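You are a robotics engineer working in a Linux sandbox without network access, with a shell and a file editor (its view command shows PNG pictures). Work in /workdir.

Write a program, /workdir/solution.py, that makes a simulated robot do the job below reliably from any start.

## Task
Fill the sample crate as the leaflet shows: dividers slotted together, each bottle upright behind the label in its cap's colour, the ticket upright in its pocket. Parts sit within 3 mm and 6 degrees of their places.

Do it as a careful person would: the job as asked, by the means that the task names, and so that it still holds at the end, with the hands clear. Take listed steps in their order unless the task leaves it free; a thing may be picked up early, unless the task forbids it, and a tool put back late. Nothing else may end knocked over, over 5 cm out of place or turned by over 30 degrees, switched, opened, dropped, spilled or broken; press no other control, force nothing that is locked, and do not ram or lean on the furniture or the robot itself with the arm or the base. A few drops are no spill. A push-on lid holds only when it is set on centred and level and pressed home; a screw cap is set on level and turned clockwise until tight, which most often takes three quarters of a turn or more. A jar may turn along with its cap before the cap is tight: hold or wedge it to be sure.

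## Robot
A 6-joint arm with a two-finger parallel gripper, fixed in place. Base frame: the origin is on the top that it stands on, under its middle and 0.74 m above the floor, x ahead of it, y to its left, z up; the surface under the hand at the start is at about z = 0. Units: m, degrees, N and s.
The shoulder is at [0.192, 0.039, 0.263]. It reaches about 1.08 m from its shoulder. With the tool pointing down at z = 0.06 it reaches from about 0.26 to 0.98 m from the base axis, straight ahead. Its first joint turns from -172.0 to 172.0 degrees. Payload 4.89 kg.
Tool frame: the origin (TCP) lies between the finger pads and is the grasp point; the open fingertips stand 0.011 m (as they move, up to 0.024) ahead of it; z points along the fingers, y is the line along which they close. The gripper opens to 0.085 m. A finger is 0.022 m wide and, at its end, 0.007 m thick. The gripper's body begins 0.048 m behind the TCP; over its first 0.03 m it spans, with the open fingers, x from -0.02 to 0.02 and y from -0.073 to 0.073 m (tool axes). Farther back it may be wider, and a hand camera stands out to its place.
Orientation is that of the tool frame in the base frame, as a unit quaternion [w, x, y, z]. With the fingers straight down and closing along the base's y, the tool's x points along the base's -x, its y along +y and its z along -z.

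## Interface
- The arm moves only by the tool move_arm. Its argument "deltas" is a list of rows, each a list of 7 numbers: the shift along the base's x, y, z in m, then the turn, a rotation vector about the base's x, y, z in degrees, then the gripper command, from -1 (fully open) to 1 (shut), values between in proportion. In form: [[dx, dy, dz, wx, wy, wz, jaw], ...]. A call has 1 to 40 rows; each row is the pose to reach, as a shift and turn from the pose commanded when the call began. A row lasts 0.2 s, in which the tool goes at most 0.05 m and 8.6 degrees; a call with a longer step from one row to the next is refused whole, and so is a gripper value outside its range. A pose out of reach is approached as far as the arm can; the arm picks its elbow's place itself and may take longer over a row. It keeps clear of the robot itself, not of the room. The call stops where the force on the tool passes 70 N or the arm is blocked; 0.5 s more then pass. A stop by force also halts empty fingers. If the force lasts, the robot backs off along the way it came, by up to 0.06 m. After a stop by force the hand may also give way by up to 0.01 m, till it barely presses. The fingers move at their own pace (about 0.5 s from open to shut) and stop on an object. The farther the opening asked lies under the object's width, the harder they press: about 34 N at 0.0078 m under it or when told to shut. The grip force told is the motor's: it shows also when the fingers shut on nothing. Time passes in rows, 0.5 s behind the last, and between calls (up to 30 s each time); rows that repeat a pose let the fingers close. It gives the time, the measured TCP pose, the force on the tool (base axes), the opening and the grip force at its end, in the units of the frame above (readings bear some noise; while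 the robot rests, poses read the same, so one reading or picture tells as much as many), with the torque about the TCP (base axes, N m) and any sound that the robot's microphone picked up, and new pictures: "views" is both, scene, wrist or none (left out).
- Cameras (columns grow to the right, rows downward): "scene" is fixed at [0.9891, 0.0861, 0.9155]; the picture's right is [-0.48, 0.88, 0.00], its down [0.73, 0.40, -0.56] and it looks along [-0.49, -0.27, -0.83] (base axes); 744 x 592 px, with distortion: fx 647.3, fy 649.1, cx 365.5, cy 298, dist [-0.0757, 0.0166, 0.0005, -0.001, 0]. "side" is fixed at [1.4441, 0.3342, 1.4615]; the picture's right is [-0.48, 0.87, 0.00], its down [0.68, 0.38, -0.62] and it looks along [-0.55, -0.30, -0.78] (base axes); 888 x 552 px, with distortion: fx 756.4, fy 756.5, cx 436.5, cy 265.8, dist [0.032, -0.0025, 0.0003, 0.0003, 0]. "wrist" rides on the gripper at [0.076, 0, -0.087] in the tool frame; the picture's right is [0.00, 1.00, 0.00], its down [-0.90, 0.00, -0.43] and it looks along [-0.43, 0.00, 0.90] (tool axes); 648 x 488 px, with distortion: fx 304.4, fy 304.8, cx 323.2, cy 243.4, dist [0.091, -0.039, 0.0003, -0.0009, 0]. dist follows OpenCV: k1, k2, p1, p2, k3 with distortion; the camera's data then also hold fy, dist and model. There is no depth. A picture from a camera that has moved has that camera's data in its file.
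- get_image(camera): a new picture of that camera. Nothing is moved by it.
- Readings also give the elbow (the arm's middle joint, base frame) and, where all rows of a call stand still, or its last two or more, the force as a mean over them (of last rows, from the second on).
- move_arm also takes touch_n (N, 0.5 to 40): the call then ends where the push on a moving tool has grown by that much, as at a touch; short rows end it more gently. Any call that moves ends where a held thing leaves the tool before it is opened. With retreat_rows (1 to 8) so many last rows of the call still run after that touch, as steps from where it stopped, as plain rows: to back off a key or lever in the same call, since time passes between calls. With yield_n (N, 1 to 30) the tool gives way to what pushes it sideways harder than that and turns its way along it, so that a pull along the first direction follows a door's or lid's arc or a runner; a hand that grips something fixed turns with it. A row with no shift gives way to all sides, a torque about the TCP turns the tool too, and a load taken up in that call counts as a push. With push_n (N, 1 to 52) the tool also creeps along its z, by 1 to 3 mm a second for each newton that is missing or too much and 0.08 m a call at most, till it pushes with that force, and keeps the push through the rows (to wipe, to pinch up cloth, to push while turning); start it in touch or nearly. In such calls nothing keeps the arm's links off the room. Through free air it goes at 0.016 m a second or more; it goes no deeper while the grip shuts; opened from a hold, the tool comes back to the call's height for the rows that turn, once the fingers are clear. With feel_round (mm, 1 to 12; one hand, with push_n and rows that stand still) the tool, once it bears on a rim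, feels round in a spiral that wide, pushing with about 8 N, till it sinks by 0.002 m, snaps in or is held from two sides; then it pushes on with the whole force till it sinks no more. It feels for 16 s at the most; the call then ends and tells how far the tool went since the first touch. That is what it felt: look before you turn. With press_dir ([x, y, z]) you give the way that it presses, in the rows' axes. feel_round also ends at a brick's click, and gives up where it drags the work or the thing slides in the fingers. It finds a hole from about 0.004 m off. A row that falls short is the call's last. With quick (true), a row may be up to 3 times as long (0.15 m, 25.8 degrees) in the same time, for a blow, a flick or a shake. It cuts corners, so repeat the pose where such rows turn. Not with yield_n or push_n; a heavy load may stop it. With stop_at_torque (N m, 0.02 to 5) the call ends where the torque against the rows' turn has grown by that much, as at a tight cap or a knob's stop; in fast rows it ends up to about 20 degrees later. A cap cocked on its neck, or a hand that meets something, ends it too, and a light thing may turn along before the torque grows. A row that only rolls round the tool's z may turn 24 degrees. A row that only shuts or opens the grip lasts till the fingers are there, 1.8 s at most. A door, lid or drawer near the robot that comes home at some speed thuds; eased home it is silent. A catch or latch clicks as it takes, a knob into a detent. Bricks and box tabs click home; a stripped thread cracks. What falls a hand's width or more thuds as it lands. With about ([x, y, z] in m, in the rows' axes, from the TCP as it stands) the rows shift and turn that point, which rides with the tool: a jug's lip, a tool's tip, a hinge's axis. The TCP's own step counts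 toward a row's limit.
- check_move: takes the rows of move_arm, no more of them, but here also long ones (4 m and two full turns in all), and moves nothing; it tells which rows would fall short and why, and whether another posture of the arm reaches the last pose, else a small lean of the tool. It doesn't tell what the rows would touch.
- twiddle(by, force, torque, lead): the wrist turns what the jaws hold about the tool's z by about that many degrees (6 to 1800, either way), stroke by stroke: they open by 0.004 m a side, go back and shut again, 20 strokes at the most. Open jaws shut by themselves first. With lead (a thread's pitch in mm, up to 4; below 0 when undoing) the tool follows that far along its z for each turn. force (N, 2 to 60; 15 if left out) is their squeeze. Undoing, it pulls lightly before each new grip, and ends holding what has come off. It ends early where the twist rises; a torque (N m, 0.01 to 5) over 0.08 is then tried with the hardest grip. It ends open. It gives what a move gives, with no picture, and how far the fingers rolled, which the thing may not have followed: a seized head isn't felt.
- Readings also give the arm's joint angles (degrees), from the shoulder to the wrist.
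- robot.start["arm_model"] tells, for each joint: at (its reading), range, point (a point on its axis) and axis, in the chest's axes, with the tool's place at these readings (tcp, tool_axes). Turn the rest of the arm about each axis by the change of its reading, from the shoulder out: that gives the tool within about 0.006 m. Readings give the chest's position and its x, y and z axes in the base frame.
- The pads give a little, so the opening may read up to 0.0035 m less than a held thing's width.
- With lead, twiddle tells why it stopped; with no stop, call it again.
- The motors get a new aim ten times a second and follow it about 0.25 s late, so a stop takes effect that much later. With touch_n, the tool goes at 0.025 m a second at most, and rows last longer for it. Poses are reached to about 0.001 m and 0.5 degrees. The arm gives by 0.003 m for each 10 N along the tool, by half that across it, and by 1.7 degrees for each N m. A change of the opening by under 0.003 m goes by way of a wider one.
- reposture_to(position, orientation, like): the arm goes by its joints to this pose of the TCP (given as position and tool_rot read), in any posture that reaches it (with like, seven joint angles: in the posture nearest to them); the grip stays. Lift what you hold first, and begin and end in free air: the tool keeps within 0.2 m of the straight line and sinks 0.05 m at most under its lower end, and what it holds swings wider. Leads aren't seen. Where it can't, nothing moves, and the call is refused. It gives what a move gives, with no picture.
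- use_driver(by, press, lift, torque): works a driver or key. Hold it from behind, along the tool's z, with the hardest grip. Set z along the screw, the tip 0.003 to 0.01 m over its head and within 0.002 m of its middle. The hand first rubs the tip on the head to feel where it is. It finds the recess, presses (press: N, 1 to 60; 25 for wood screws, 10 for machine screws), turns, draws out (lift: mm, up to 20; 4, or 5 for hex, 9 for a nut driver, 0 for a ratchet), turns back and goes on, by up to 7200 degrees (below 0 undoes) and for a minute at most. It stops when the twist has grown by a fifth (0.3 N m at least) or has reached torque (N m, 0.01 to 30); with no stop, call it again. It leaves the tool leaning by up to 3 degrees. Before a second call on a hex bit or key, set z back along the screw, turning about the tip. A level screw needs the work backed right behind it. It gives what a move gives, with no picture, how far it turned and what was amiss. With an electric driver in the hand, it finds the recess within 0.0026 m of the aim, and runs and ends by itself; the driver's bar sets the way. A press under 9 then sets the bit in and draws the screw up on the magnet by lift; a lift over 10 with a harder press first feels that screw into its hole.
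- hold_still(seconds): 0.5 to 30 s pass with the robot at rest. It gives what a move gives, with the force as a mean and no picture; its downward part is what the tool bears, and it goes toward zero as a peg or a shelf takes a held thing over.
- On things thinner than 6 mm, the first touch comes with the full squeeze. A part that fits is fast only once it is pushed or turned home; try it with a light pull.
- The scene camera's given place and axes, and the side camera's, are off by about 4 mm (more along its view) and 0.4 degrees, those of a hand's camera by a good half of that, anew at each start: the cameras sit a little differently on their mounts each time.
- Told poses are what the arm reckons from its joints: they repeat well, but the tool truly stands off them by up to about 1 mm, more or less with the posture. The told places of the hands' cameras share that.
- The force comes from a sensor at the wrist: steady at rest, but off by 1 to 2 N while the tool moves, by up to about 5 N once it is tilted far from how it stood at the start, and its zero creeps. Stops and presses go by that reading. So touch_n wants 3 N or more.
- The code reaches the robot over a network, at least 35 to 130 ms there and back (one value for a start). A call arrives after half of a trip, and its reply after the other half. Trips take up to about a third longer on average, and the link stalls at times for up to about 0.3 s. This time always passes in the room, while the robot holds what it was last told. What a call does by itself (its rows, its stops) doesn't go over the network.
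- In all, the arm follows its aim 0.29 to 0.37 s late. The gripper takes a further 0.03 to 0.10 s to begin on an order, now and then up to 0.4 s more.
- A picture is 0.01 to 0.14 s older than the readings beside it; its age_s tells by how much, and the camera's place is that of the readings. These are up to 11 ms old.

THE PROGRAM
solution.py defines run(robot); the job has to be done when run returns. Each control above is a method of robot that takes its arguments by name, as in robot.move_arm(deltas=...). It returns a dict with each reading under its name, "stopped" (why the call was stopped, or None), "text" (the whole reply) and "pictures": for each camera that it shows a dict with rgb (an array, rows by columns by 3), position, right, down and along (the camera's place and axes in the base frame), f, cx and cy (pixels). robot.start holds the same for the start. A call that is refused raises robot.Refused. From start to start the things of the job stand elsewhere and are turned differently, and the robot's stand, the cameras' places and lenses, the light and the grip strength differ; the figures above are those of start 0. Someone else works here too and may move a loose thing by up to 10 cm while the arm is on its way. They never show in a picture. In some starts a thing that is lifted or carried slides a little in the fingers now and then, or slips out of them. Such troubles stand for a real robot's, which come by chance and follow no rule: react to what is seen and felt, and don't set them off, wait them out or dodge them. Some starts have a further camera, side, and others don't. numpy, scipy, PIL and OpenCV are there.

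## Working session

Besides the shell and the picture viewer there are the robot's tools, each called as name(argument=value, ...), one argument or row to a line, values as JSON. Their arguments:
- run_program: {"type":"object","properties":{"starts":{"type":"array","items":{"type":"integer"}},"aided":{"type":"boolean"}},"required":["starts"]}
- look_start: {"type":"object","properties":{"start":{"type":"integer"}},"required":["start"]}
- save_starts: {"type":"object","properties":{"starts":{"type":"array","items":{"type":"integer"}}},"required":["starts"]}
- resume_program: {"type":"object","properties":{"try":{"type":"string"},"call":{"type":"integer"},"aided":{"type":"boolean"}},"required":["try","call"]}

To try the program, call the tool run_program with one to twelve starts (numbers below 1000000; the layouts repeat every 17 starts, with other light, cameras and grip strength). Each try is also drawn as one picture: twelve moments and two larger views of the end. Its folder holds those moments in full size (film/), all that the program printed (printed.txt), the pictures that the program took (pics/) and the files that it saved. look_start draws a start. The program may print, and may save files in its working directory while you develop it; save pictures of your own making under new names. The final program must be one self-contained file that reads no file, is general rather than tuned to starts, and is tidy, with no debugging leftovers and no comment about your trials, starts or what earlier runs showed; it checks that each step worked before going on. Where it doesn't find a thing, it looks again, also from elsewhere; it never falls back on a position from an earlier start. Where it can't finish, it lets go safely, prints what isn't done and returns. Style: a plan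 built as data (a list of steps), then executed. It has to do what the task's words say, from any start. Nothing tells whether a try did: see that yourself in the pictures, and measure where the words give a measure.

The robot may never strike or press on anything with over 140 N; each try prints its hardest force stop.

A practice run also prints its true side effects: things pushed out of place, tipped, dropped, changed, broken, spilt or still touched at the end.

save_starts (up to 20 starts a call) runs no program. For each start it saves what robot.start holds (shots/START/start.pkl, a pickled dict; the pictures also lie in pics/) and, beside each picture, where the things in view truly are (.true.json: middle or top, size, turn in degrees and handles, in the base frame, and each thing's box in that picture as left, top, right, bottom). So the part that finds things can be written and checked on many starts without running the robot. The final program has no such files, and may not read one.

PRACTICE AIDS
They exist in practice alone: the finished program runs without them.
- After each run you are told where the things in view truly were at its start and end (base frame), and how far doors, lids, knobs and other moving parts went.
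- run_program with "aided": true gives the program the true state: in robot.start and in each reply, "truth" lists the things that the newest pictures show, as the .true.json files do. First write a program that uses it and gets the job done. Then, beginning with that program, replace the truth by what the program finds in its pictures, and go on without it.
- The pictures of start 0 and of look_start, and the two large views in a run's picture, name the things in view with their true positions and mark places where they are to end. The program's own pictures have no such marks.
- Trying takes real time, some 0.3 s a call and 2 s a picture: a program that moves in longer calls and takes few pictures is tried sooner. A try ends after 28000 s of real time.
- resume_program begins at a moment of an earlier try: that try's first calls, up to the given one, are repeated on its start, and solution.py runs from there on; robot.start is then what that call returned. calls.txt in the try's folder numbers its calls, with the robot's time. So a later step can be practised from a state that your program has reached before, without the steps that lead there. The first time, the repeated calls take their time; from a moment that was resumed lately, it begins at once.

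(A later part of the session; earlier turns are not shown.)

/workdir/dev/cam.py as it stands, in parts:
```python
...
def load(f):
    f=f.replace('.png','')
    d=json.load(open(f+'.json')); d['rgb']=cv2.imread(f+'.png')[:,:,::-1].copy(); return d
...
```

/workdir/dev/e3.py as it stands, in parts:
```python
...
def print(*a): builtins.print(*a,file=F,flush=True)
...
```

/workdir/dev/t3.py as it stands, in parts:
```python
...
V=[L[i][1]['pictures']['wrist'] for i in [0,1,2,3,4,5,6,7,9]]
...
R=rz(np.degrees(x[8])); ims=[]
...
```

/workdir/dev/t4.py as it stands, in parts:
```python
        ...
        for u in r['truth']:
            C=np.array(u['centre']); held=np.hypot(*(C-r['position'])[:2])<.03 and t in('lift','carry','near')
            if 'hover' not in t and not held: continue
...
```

View /workdir/v/a.png

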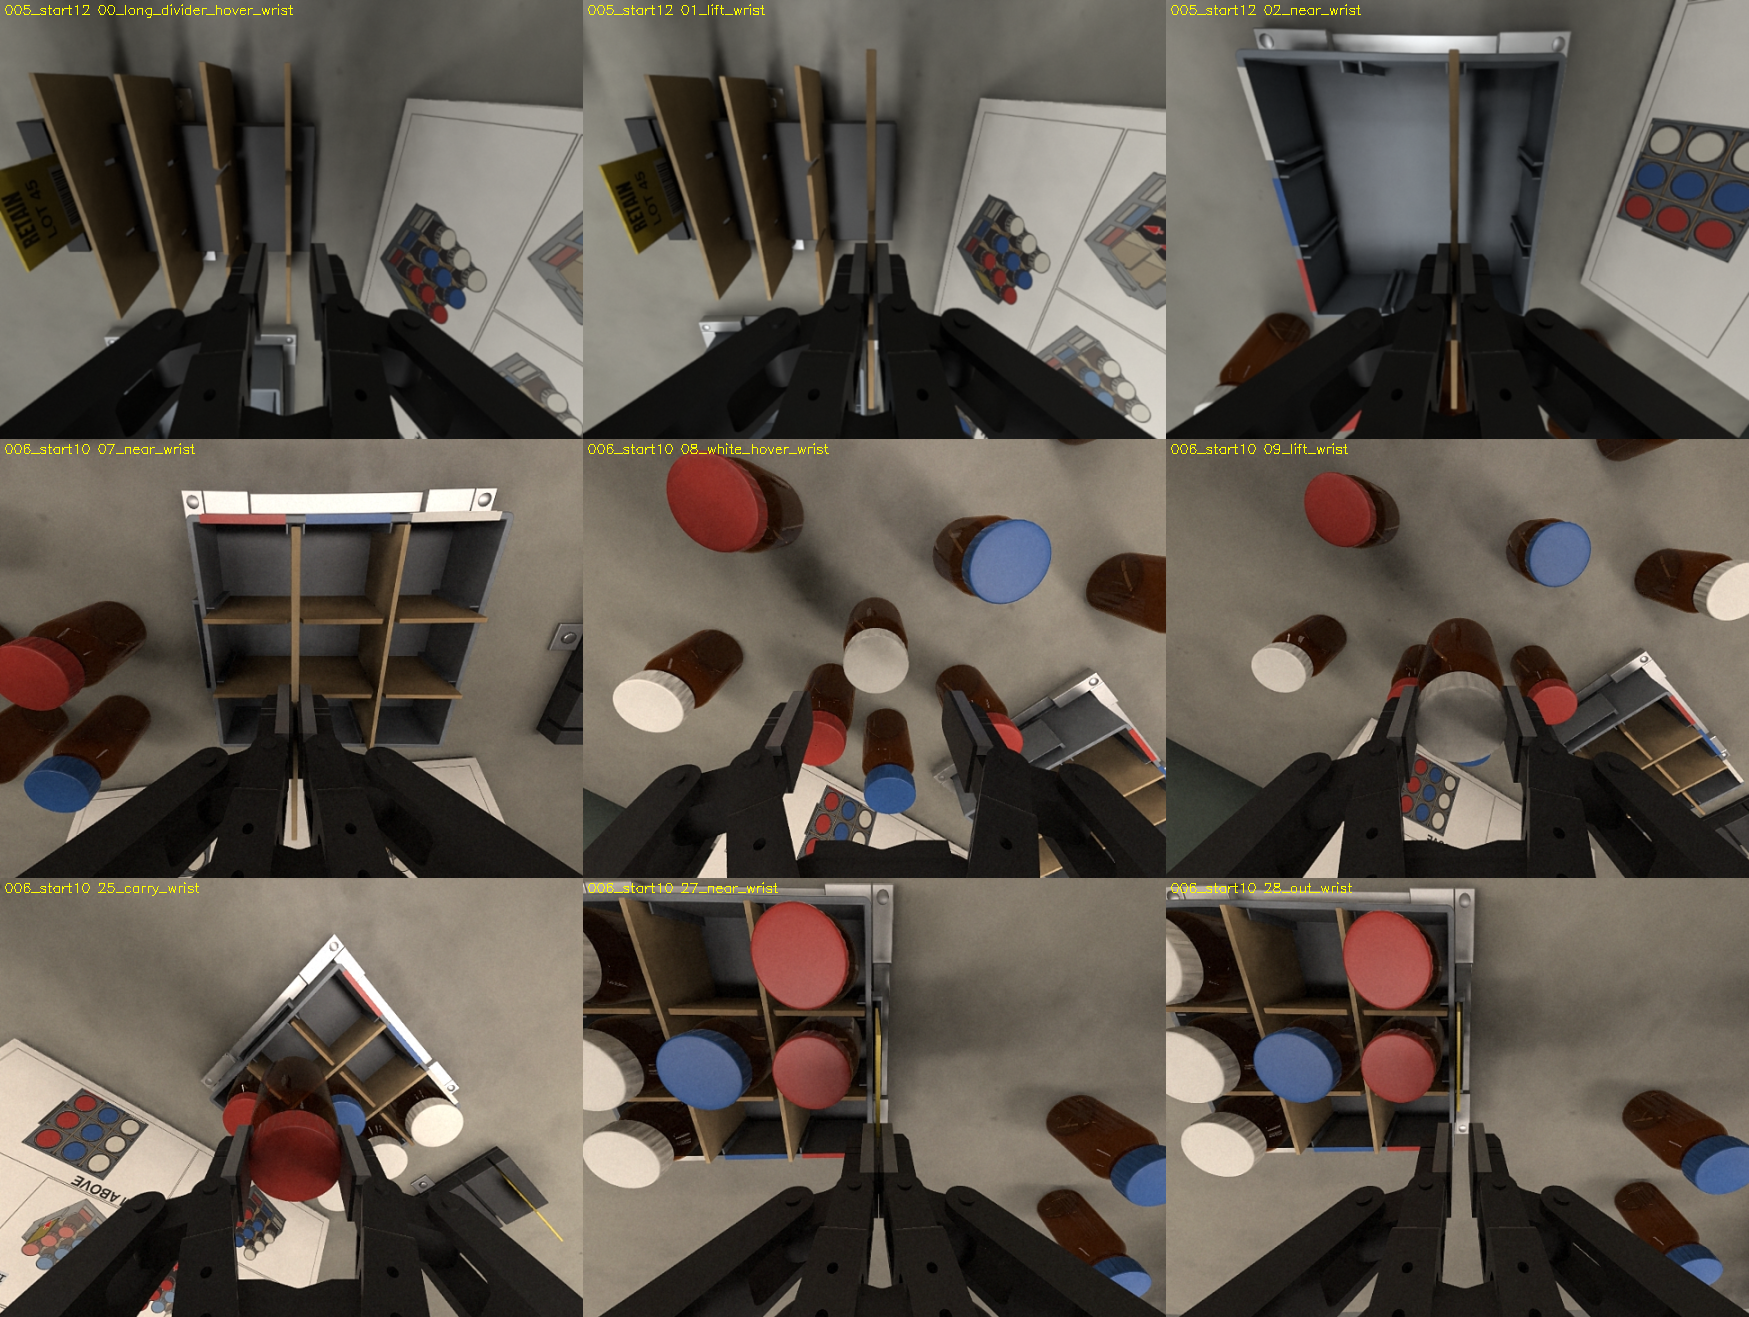

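```bash
cd /workdir; PYTHONPATH=dev python dev/t3.py | head -5; mkdir -p src; cat > src/a_head.py <<'E'
"""Fills the sample crate: dividers, bottles by cap colour, then the lot ticket.

Frames (m, degrees, z up in each):
  crate  on the bench under the middle of the cells; labels on the -y wall, pocket on the +x wall
  part   in the middle of the part's top; x runs along a plate
  hand   at the TCP; x points to the wrist camera, the fingers close along y and point to -z
"""

from dataclasses import dataclass

import cv2
import numpy as np
from scipy.ndimage import gaussian_filter1d, uniform_filter1d
from scipy.optimize import least_squares
from scipy.spatial.transform import Rotation

X, Y, Z = np.eye(3)


@dataclass(frozen=True)
class Part:
    name: str
    length: float
    width: float
    height: float
    top: float  # height of its top where it waits
    grip: tuple  # place of the TCP in the part's frame
    colour: str = None


LONG = Part("long divider", 0.167, 0.003, 0.062, 0.067, (0, 0, 0.006))
SHORT = Part("short divider", 0.155, 0.003, 0.062, 0.067, (0, 0, 0.006))
TICKET = Part("ticket", 0.060, 0.002, 0.070, 0.075, (-0.025, 0, 0.010))
BOTTLES = {
    colour: Part(f"{colour}-capped bottle", 0.0415, 0.0415, 0.088, 0.088, (0, 0, 0.004), colour)
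    for colour in ("white", "blue", "red")
}
BOTTLE_HEIGHT, BODY_RADIUS, CAP_RADIUS, CAP_HEIGHT = 0.088, 0.02325, 0.02075, 0.0135

CRATE_INSIDE = (0.084, 0.078)  # half sizes
CRATE_WALL, CRATE_RIM, CRATE_FLOOR = 0.004, 0.056, 0.005
COLUMNS, ROWS = (-0.057, 0.0, 0.057), (0.053, 0.0, -0.053)
POCKET_X, POCKET_FLOOR = 0.0903, 0.018
LEAFLET_WIDTH, LEAFLET_HEIGHT, LEAFLET_SLOPE = 0.42, 0.297, 62


class Setback(Exception):
    """A step did not work out."""


# ---------------------------------------------------------------- geometry


def turn(axis, degrees):
    return Rotation.from_rotvec(np.radians(degrees) * axis).as_matrix()


def wrap(degrees, period=360):
    return (degrees + period / 2) % period - period / 2


def norm(vectors):
    return np.linalg.norm(vectors, axis=-1)


def unit(vectors):
    return vectors / (norm(vectors)[..., None] + 1e-12)


def apart(a, b):
    """Horizontal distance."""
    return norm(np.subtract(a, b)[..., :2])


def at_height(point, z):
    return np.array([point[0], point[1], z])


def ring(count):
    angles = (np.arange(count) + 0.5) * 2 * np.pi / count
    return np.stack([np.cos(angles), np.sin(angles), 0 * angles], -1)


def span(reach, step):
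    count = round(reach / step)
    return np.arange(-count, count + 1) * step


def lattice(xs, ys, zs):
    return np.stack(np.meshgrid(xs, ys, zs, indexing="ij"), -1).reshape(-1, 3).astype(float)


def square(reach, step):
    return lattice(span(reach, step), span(reach, step), 0)


def peaks(points, scores, spacing, limit):
    """Indices of the best points that lie at least `spacing` apart."""
    left, kept = np.argsort(-scores), []
    while len(left) and len(kept) < limit:
        kept.append(left[0])
        left = left[apart(points[left], points[left[0]]) >= spacing]
    return kept


class Pose:
    """A rigid frame with origin p and axes R; calling it maps points out of the frame."""

    def __init__(self, p=(0, 0, 0), R=None):
        self.p = np.array(p, float)
        self.R = np.eye(3) if R is None else R

    def __call__(self, points):
        return np.asarray(points, float) @ self.R.T + self.p

    def __matmul__(self, other):
        return Pose(self(other.p), self.R @ other.R)

    def inverse(self):
        return Pose(-self.p @ self.R, self.R.T)

    def moved(self, x=0, y=0, z=0, yaw=0, lean=0):
        """Shifted along its own axes, then turned about z, then leant about y."""
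        return self @ Pose((x, y, z), turn(Z, yaw) @ turn(Y, lean))

    def raised(self, rise):
        return Pose(self.p + rise * Z, self.R)

    def at_height(self, z):
        return Pose(at_height(self.p, z), self.R)

    @property
    def yaw(self):
        return np.degrees(np.arctan2(-self.R[0, 1], self.R[1, 1]))

    @property
    def tilt(self):
        return np.degrees(np.arccos(np.clip(self.R[2, 2], -1, 1)))


def search(score, around, reach, step, turns):
    """Best (value, pose) near `around`; score(pose, shifts) rates all shifts of a pose at once."""
    shifts, best = square(reach, step), (-np.inf, around)
    for angle in turns:
        pose = Pose(around.p, turn(Z, angle) @ around.R)
        values = score(pose, shifts[:, None])
        if values.max() > best[0]:
            best = (values.max(), Pose(pose.p + shifts[values.argmax()], pose.R))
    return best


def finger_limbs(gap):
    """Corner points of the convex pieces of both fingers and the palm, in the hand's frame."""
    g = gap / 2
    tip = -0.024 + 0.013 * (gap / 0.085) ** 2
    pad = lattice([-0.011, 0.011], [g, g + 0.007], [tip, tip + 0.038])
    back = lattice([-0.007, 0.007], [g + 0.005, g + 0.014], [tip + 0.006, tip + 0.04])
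    links = np.vstack([lattice([-0.02, 0.02], [g + 0.001, g + 0.03], tip + 0.04),
                       lattice([-0.02, 0.02], [0.008 + g / 4, 0.073], 0.07)])
    palm = lattice([-0.03, 0.03], [-0.04, 0.04], [0.066, 0.075])
    return [limb * (1, side, 1) for limb in (pad, back, links) for side in (1, -1)] + [palm]


# ---------------------------------------------------------------- pictures


class View:
    """A picture with its camera's pose; colours are logarithms relative to the bench's."""

    def __init__(self, picture, mount=None, bench=None, hand=None, gap=0.0):
        self.picture = picture
        axes = np.array([picture["right"], picture["down"], picture["along"]]).T
        self.told = Pose(picture["position"], Rotation.from_matrix(axes).as_matrix())
        self.camera = self.told @ (mount or Pose())
        raw = np.log(cv2.GaussianBlur(picture["rgb"].astype(np.float32), (0, 0), 0.6) + 6)
        self.bench = np.median(raw[::4, ::4].reshape(-1, 3), axis=0) if bench is None else bench
        self.colour = (raw - self.bench).astype(np.float32)
        self.light = np.exp(self.colour).mean(-1)
        self.open = np.ones(raw.shape[:2], np.float32)
        if hand is not None:
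            for limb in finger_limbs(gap):
                outline = cv2.convexHull(self.project(hand(limb)).astype(np.int32))
                cv2.fillConvexPoly(self.open, outline, 0)
            self.open = cv2.erode(self.open, np.ones((9, 9)))

    def project(self, points, camera=None):
        camera, lens = camera or self.camera, self.picture
        q = (points - camera.p) @ camera.R
        depth = np.maximum(q[..., 2], 1e-3)
        x, y = q[..., 0] / depth, q[..., 1] / depth
        k1, k2, p1, p2, k3 = lens.get("dist", np.zeros(5))
        r = np.minimum(x * x + y * y, 2.2)
        gain = 1 + r * (k1 + r * (k2 + r * k3)) + 2 * (p1 * y.clip(-2, 2) + p2 * x.clip(-2, 2))
        return np.stack([lens["f"] * (x * gain + p2 * r) + lens["cx"],
                         lens.get("fy", lens["f"]) * (y * gain + p1 * r) + lens["cy"]], -1)

    def sample(self, layer, points):
        return read_pixels(layer, self.project(points))

    def shows(self, points):
        return self.sample(self.open, points) > 0.99

    def pixel_size(self, points):
        return norm(points - self.camera.p) / self.picture["f"]


def read_pixels(layer, pixels):
    """Interpolated values at an array of pixel positions; zero outside the picture."""
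    flat = pixels.reshape(-1, 2).clip(-9, 9999).astype(np.float32)
    block = np.pad(flat, ((0, 1024 - len(flat) % 1024), (0, 0))).reshape(-1, 1024, 2)
    values = cv2.remap(layer, block, None, cv2.INTER_LINEAR).reshape(-1, *layer.shape[2:])
    return values[:len(flat)].reshape(pixels.shape[:-1] + layer.shape[2:])


def redness(colour):
    return colour[..., 0] - colour[..., 1]


def blueness(colour):
    return colour[..., 2] - colour[..., 0]


def bench_colour(view, centre):
    """The prevailing colour of the bench around a point."""
    points = at_height(centre, 0) + square(0.3, 0.01)
    colours = view.sample(view.colour, points[view.shows(points)]) + view.bench
    colours = colours[colours[:, 1] >= np.percentile(colours[:, 1], 25)]
    middle = np.median(colours, axis=0)
    for _ in range(4):
        misfit = np.ptp(colours - middle, axis=1)
        middle = colours[misfit <= np.median(misfit)].mean(axis=0)
    return middle


E
cat > src/b_crate.py <<'E'
# ---------------------------------------------------------------- crate and leaflet


def rim_points(view, crate):
    """Points where the rim meets the wall faces in view, and the directions from there onto the rim."""
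    along = span(0.9, 0.06)
    along = along[abs(abs(along) - 0.34) > 0.1]
    half_x, half_y = CRATE_INSIDE
    ends = lattice([-half_x, half_x], along * half_y, CRATE_RIM)
    sides = lattice(along * half_x, [-half_y, half_y], CRATE_RIM)
    points = crate(np.vstack([ends, sides]))
    outward = np.vstack([np.sign(ends) * X, np.sign(sides) * Y]) @ crate.R.T
    outside = (((view.camera.p - points) * outward).sum(-1) > CRATE_WALL)[:, None]
    return points + outside * CRATE_WALL * outward, np.where(outside, -outward, outward)


def rim_score(view):
    """Rates crate poses by how much lighter the rim is than the wall beside it."""
    def score(crate, shifts):
        points, onto = rim_points(view, crate)
        top = view.sample(view.light, points + 0.002 * onto + shifts)
        face = view.sample(view.light, points - 0.002 * onto - 0.003 * Z + shifts)
        return np.tanh(10 * (top - face) / (top + face + 0.1)).mean(-1)
    return score


def label_colours(view, crate):
    strips = lattice(COLUMNS, -CRATE_INSIDE[1] - CRATE_WALL / 2, CRATE_RIM)
    points = crate(strips[:, None] + lattice(span(0.016, 0.004), 0, 0))
    return np.median(view.sample(view.colour, points), axis=1)


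def label_strength(view, crate):
    colours = label_colours(view, crate)
    return min(np.ptp(redness(colours)), np.ptp(blueness(colours)))


def read_labels(view, crate):
    """The column (x in the crate's frame) behind the label of each colour."""
    colours = label_colours(view, crate)
    red, blue = redness(colours).argmax(), blueness(colours).argmax()
    if red == blue or label_strength(view, crate) < 0.3:
        raise Setback("the crate's labels cannot be read")
    return {"red": COLUMNS[red], "blue": COLUMNS[blue], "white": COLUMNS[3 - red - blue]}


def match_crate(view, point, reach):
    """Best (score, pose) for a crate near a point, turned so that the labels are on its -y wall."""
    score = rim_score(view)
    _, rough = search(score, Pose(at_height(point, 0)), reach, 0.003, np.arange(0, 180, 3))
    options = [search(score, rough.moved(yaw=quarter), 0.009, 0.001, span(3, 1))
               for quarter in (0, 90, 180, 270)]
    rated = [(value + 0.5 * min(label_strength(view, pose), 0.6), pose) for value, pose in options]
    return max(rated, key=lambda option: option[0])


def crate_candidates(view):
    """(score, pose) of crate-sized blue-grey patches within the arm's reach."""
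    points = square(0.95, 0.01) + CRATE_RIM * Z
    points = points[(abs(apart(points, 0) - 0.62) < 0.33) & view.shows(points)]
    blue = cv2.blur(blueness(view.colour), (5, 5))
    inside = view.sample(blue, points[:, None] + np.vstack([0.03 * ring(6), 0.06 * ring(12)]))
    around = view.sample(blue, points[:, None] + 0.17 * ring(24))
    contrast = np.percentile(inside, 20, axis=1) - np.percentile(around, 75, axis=1)
    return [match_crate(view, points[i], 0.06)
            for i in peaks(points, contrast, 0.1, 3) if contrast[i] > 0.02]


def rim_edges(view, crate, window):
    """Rim points in the crate's frame, where their edge is seen, and its normal (both in pixels)."""
    points, onto = rim_points(view, crate)
    pixels = view.project(points)
    along = unit(view.project(points + 1e-4 * np.cross(onto, Z)) - pixels)
    normal = along[:, ::-1] * (-1, 1)
    normal *= np.sign(((view.project(points + 1e-4 * onto) - pixels) * normal).sum(1))[:, None]
    offsets = span(window + 2, 0.125)
    lines = pixels[:, None] + offsets[:, None] * normal[:, None]
    profile = np.mean([read_pixels(view.light, lines + k * along[:, None]) for k in range(-2, 3)], 0)
    slope = 8 * gaussian_filter1d(profile, 3, axis=1, order=1)[:, 16:-16]
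    best, rows = slope.argmax(1), np.arange(len(points))
    good = (slope[rows, best] > 0.01 + 0.04 * profile[rows, best + 16]) & view.shows(points)
    good &= (best > 0) & (best < slope.shape[1] - 1)
    return crate.inverse()(points[good]), lines[rows, best + 16][good], normal[good]


def fit_rim(views, edges, crate, mount, free_mount):
    """Crate pose and camera mount that explain the edges, with each edge's misfit in pixels."""
    def poses(v):
        change = Pose(v[3:6] / 1000, turn(v[6:9], 0.1)) if free_mount else Pose()
        return crate.moved(v[0] / 1000, v[1] / 1000, yaw=v[2]), mount @ change

    def misfit(v):
        new_crate, new_mount = poses(v)
        return np.concatenate(
            [((view.project(new_crate(points), view.told @ new_mount) - seen) * normal).sum(1)
             for view, (points, seen, normal) in zip(views, edges)] + [0.05 * v])

    v = np.zeros(9 if free_mount else 3)
    for loss in ("soft_l1", "cauchy"):
        v = least_squares(misfit, v, loss=loss, f_scale=0.4).x
    return *poses(v), abs(misfit(v)[:-len(v)])


def calibrate(views, crate):
    """The crate's pose and the wrist camera's true mount, from views of the rim from all sides."""
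    mount = Pose()
    seen = [search(rim_score(view), crate, 0.012, 0.001, span(2, 1))[1] for view in views]
    for window in (4, 3, 2):
        edges = [rim_edges(view, pose, window) for view, pose in zip(views, seen)]
        crate, mount, misfit = fit_rim(views, edges, crate, mount, free_mount=True)
        seen = [crate] * len(views)
        for view in views:
            view.camera = view.told @ mount
    if (misfit < 0.7).sum() < 30 * len(views):
        raise Setback("the views of the crate do not agree")
    return crate, mount


def track_crate(view, crate):
    """The crate's pose after a small shift, or None if its rim is not seen there."""
    mount = view.told.inverse() @ view.camera
    for window in (3.5, 2):
        crate, _, misfit = fit_rim([view], [rim_edges(view, crate, window)], crate, mount, False)
    return crate if (misfit < 0.7).sum() >= 20 else None


def find_leaflet(views, crate):
    """Pose of the middle of the leaflet's lower edge; it stands behind the crate."""
    across, up = span(0.2, 0.04), np.linspace(0.02, LEAFLET_HEIGHT - 0.02, 10)
    sides = lattice([-LEAFLET_WIDTH / 2, LEAFLET_WIDTH / 2], up, 0)
    ends = lattice(across, [0, LEAFLET_HEIGHT], 0)
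    slope = turn(X, LEAFLET_SLOPE)
    outline = np.vstack([sides, ends]) @ slope.T
    outward = np.vstack([np.sign(sides) * X, np.sign(ends - 0.1) * Y]) @ slope.T

    def score(pose, shifts):
        total = 0
        for view in views:
            inner = view.sample(view.light, pose(outline - 0.004 * outward) + shifts)
            outer = view.sample(view.light, pose(outline + 0.008 * outward) + shifts)
            total = total + (np.tanh(6 * (inner - outer)) * (outer > 0) * (inner > 0.7)).mean(-1)
        return total / len(views)

    return search(score, crate.moved(y=0.2), 0.2, 0.006, span(20, 2))


E
cat > dev/u1.py <<'E'
import pickle,json,glob,time,sys
exec(open('src/a_head.py').read()+open('src/b_crate.py').read())
for s in range(17):
    st=pickle.load(open(f'shots/{s}/start.pkl','rb'))
    T=sum([ (lambda j: j if isinstance(j,list) else j.get('things',j))(json.load(open(f))) for f in glob.glob(f'shots/{s}/pics/*.true.json')],[])
    tk=[t for t in T if 'ticket' in t['name']][0]
    C=Pose(at_height(tk['centre'],0),turn(Z,tk['yaw'])).moved(.26,.069)
    lf=[t for t in T if 'leaflet' in t['name']]
    out=f'{s}'; V=[]
    for c,p in st['pictures'].items():
        if c=='wrist': continue
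        t=time.time(); v=View(p); R=sorted(crate_candidates(v),key=lambda r:-r[0])
        e=C.inverse()@R[0][1]
        out+=f" | {c} {np.round([r[0] for r in R],2)} {np.round(e.p[:2]*1000)} {e.yaw:.0f} {time.time()-t:.1f}s"
        v=View(p,bench=bench_colour(v,C.p)); v.camera.p+=C.p-R[0][1].p; V.append(v)
    t=time.time(); sc,L=find_leaflet(V,C)
    if lf: e=Pose(at_height(lf[0]['centre'],0),turn(Z,lf[0]['yaw'])).moved(y=-.0965).inverse()@L
    else: e=C.inverse()@L
    print(out,'leaf' if lf else 'LEAF?',round(sc,2),np.round(e.p[:2]*1000),round(e.yaw),f'{time.time()-t:.1f}s')
E
python dev/u1.py
```

```text
0 | scene [1.26 0.22 0.21] [5. 4.] -0 4.8s | side [1.23 0.51 0.49] [ 2. 11.] -1 3.1s leaf 0.87 [2. 7.] 0 0.9s
1 | scene [1.18 0.49 0.29] [-10.  -2.] -0 3.0s | side [0.57 0.45 0.42] [-969. -120.] -104 2.9s LEAF? 0.46 [ 90. 140.] 2 0.7s
2 | scene [1.27 0.19 0.17] [-5.  2.] -0 2.8s | side [0.47 0.44 0.38] [580. 672.] 140 2.9s leaf 0.5 [ 3. 12.] 0 0.7s
3 | scene [0.5  0.5  0.48] [1057. -447.] -60 2.8s | side [1.25 0.48 0.27] [-3. -3.] -0 2.5s LEAF? 0.45 [-98. 162.] -2 0.6s
4 | scene [1.26 0.54 0.41] [-2. -3.] -0 2.4s | side [1.22 0.59 0.51] [5. 2.] -0 2.3s leaf 0.89 [ 5. 11.] 1 0.6s
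5 | scene [1.21 0.56 0.32] [9. 3.] -1 2.3s | side [1.16 0.53 0.39] [6. 2.] -0 2.5s leaf 0.94 [4. 5.] 0 0.6s
6 | scene [1.27 0.58 0.31] [ -3. -11.] -0 2.1s | side [0.76 0.57 0.42] [1249.  -97.] -48 2.3s leaf 0.44 [8. 8.] 0 0.6s
7 | scene [1.24 0.37 0.24] [ 0. -4.] 1 2.3s | side [0.47 0.4  0.4 ] [1.063e+03 1.000e+00] -64 2.4s leaf 0.44 [-3.  5.] 0 0.6s
8 | scene [0.58 0.58 0.46] [-873. -114.] 77 2.5s | side [0.57 0.48 0.48] [-1005.  -145.] 82 2.6s leaf 0.17 [  30. -167.] 9 0.6s
9 | scene [1.25 0.61 0.36] [11.  3.] -1 2.6s | side [1.25 0.5  0.49] [-1.  5.] -0 2.5s leaf 0.91 [-4.  5.] -1 0.6s
10 | scene [0.66 0.48 0.31] [900. 215.] 164 2.5s | side [1.24 0.56 0.39] [-6. -4.] -1 2.3s LEAF? 0.49 [ 48. 170.] 6 0.6s
11 | scene [1.28 0.57 0.38] [ 1. -1.] -0 2.4s | side [1.25 0.98 0.44] [ 3. -5.] -0 2.6s LEAF? 0.93 [ 24. 146.] -4 0.8s
12 | scene [0.56 0.46 0.36] [-819.  -26.] 66 2.8s | side [1.27 0.53 0.51] [ 5. -4.] -0 2.7s leaf 0.46 [2. 6.] 0 0.7s
13 | scene [0.48 0.48 0.22] [-1043.  -141.] 94 3.1s | side [1.14 0.51 0.42] [-5. -2.] -0 2.9s leaf 0.46 [-18.  19.] 1 0.7s
14 | scene [1.27 0.74 0.7 ] [-7.  2.] -0 3.4s | side [1.25 0.56 0.56] [3. 5.] -0 3.5s LEAF? 0.88 [-78. 188.] -2 0.8s
15 | scene [1.28 0.57 0.51] [-9. -8.] -0 3.3s | side [1.26 0.39 0.39] [ 2. -1.] -0 3.2s LEAF? 0.94 [114. 176.] 4 0.8s
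16 | scene [1.22 0.45 0.44] [0. 9.] -0 2.8s | side [1.26 0.53 0.5 ] [-0.  2.] -0 2.4s leaf 0.85 [-4. 10.] -2 0.6sTraceback (most recent call last):
  File "/workdir/dev/t3.py", line 1, in <module>
    from cam import *
  File "/workdir/dev/cam.py", line 1, in <module>
    import numpy as np, cv2, json
ModuleNotFoundError: No module named 'cv2'
```

```bash
cd /workdir; python dev/t3.py | head -5; python - <<'E'
s=open('src/b_crate.py').read()
a=s.index("    blue = cv2.blur(blueness"); b=s.index("def rim_edges")
s=s[:a]+'''    blue = cv2.blur(blueness(view.colour), (3, 3))
    inside = view.sample(blue, points[:, None] + square(0.05, 0.02))
    around = view.sample(blue, points[:, None] + np.vstack([0.16 * ring(20), 0.19 * ring(24)]))
    usual = np.median(around, axis=1, keepdims=True)
    rating = (abs(inside - usual - 0.27) < 0.13).mean(1) * (abs(around - usual) < 0.08).mean(1)
    return [match_crate(view, points[i], 0.06) for i in peaks(points, rating, 0.1, 4) if rating[i] > 0.2]


'''+s[b:]
open('src/b_crate.py','w').write(s)
E
python dev/u1.py
```

```text
[-4.40000e-01 -1.90000e-01 -2.40000e-01 -1.66000e+00  1.13000e+00
 -4.60000e-01  5.49860e+02 -2.63690e+02  3.14165e+03  8.39800e+01
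  8.81200e+01  2.04100e+01] 1130 0.22513263999553407
[-2.20000e-01 -2.10000e-01 -2.20000e-01 -1.74000e+00  3.00000e-02
  1.00000e-01  5.49870e+02 -2.73830e+02  3.14057e+03  8.39700e+01
0 | scene [1.26 1.24 0.44 0.35] [5. 4.] -0 3.5s | side [1.23 1.23 0.46 0.44] [ 2. 11.] -1 3.6s leaf 0.87 [2. 7.] 0 0.7s
1 | scene [1.18 1.18 0.76 0.31] [-10.  -2.] -0 3.7s | side [1.13 0.61 0.37 0.32] [ 7. -7.] -0 3.7s LEAF? 0.95 [ 90. 140.] 2 0.7s
2 | scene [1.27 0.52 0.4  0.39] [-5.  2.] -0 3.8s | side [1.25 1.25 0.53 0.45] [ 4. -3.] -1 3.6s leaf 0.9 [3. 6.] 0 0.7s
3 | scene [1.27 0.8  0.78 0.44] [-0.  1.] -0 3.7s | side [1.25 1.21 0.39 0.34] [-3. -3.] -0 3.6s LEAF? 0.84 [-106.  162.] -2 0.7s
4 | scene [1.26 1.26 0.53 0.51] [-2. -3.] -0 3.8s | side [1.22 0.71 0.48 0.43] [5. 2.] -0 4.1s leaf 0.89 [ 5. 11.] 1 0.8s
5 | scene [1.21 0.34 0.34 0.31] [9. 3.] -1 3.7s | side [1.16 0.53 0.42 0.39] [6. 2.] -0 4.3s leaf 0.94 [4. 5.] 0 0.8s
6 | scene [1.27 0.62 0.4  0.35] [ -3. -11.] -0 4.2s | side [1.24 0.57 0.55 0.53] [3. 4.] -0 4.2s leaf 0.88 [2. 7.] 0 0.8s
7 | scene [1.24 0.7  0.52 0.43] [ 0. -4.] 1 4.4s | side [1.24 1.24 0.52 0.42] [ 2. -5.] -0 4.5s leaf 0.87 [-3.  5.] 0 0.8s
8 | scene [1.26 1.26 0.49 0.48] [  4. -12.] -0 4.5s | side [1.27 0.89 0.38 0.27] [ 2. -0.] -0 4.2s leaf 0.91 [-5.  9.] 1 0.8s
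9 | scene [1.25 1.25 0.54 0.49] [11.  3.] -1 4.3s | side [1.25 0.54 0.49 0.44] [-1.  5.] -0 4.4s leaf 0.91 [-4.  5.] -1 0.8s
10 | scene [1.25 0.92 0.64 0.4 ] [8. 1.] -0 4.2s | side [1.24 0.43 0.4  0.32] [-6. -4.] -1 4.6s LEAF? 0.95 [ 54. 176.] 6 0.8s
11 | scene [1.28 1.28 0.55 0.38] [ 1. -1.] -0 4.1s | side [1.25 0.55 0.39 0.35] [ 3. -5.] -0 4.2s LEAF? 0.93 [ 24. 146.] -4 0.8s
12 | scene [1.24 1.24 0.44 0.31] [22.  2.] -0 4.3s | side [1.27 1.27 0.57 0.29] [ 5. -4.] -0 4.3s leaf 0.88 [-4.  6.] 0 0.8s
13 | scene [1.2  0.44 0.28 0.27] [  4. -10.] -0 4.0s | side [1.14 0.82 0.53 0.46] [-5. -2.] -0 4.0s leaf 0.89 [-5.  8.] -1 0.7s
14 | scene [1.27 0.5  0.45 0.43] [-7.  2.] -0 4.0s | side [1.25 0.54 0.5  0.4 ] [3. 5.] -0 4.3s LEAF? 0.88 [-78. 188.] -2 0.7s
15 | scene [1.28 0.94 0.5  0.3 ] [-9. -8.] -0 3.9s | side [1.26 0.87 0.5  0.3 ] [ 2. -1.] -0 3.7s LEAF? 0.94 [114. 176.] 4 0.8s
16 | scene [1.22 1.22 0.54 0.45] [0. 9.] -0 3.9s | side [1.26 0.69 0.58 0.58] [-0.  2.] -0 3.9s leaf 0.85 [-4. 10.] -2 0.8s/workdir/dev/t3.py:35: RuntimeWarning: All-NaN slice encountered
  e=((Cam(d,x[:6]).proj(P)-o)*n).sum(1); e[~ok]=np.nan; print(np.round(np.nanmedian(e.reshape(4,-1),axis=1),2))
```

```bash
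cd /workdir; cat > dev/u2.py <<'E'
import pickle,json,glob,time,sys
exec(open('src/a_head.py').read()+open('src/b_crate.py').read())
def hand(r):
    q=r['tool_rot']; return Pose(r['position'],Rotation.from_quat([*q[1:],q[0]]).as_matrix()@np.diag([1.,-1,-1]))
ims=[]
for d,idx in (('005_start12',[0,14,-5]),('005_start3',[0,14,-3]),('005_start8',[1,10,16])):
    L=pickle.load(open(f'runs/{d}/log.pkl','rb'))
    b=bench_colour(View(L[0][1]['pictures']['wrist'],hand=hand(L[0][1])),L[0][1]['position'])
    for i in idx:
        r=L[i][1]; v=View(r['pictures']['wrist'],bench=b,hand=hand(r),gap=r['finger_gap'])
        e=np.exp(v.colour); tan=np.minimum(e[...,0]-e[...,2],2.2*(e[...,1]-e[...,2]))
        im=cv2.cvtColor((np.clip(tan/.45+.1,0,1)*255).astype(np.uint8),cv2.COLOR_GRAY2BGR)
        if i==16: im=r['pictures']['wrist']['rgb'][:,:,::-1].copy()
        im[cv2.morphologyEx(v.open,cv2.MORPH_GRADIENT,np.ones((2,2)))>0]=(0,200,0)
        ims.append(cv2.resize(im,None,fx=.85,fy=.85,interpolation=cv2.INTER_AREA))
cv2.imwrite('v/a.png',np.vstack([np.hstack(ims[i:i+3]) for i in (0,3,6)]))
E
python dev/u2.py
```

```text
(no output)
```

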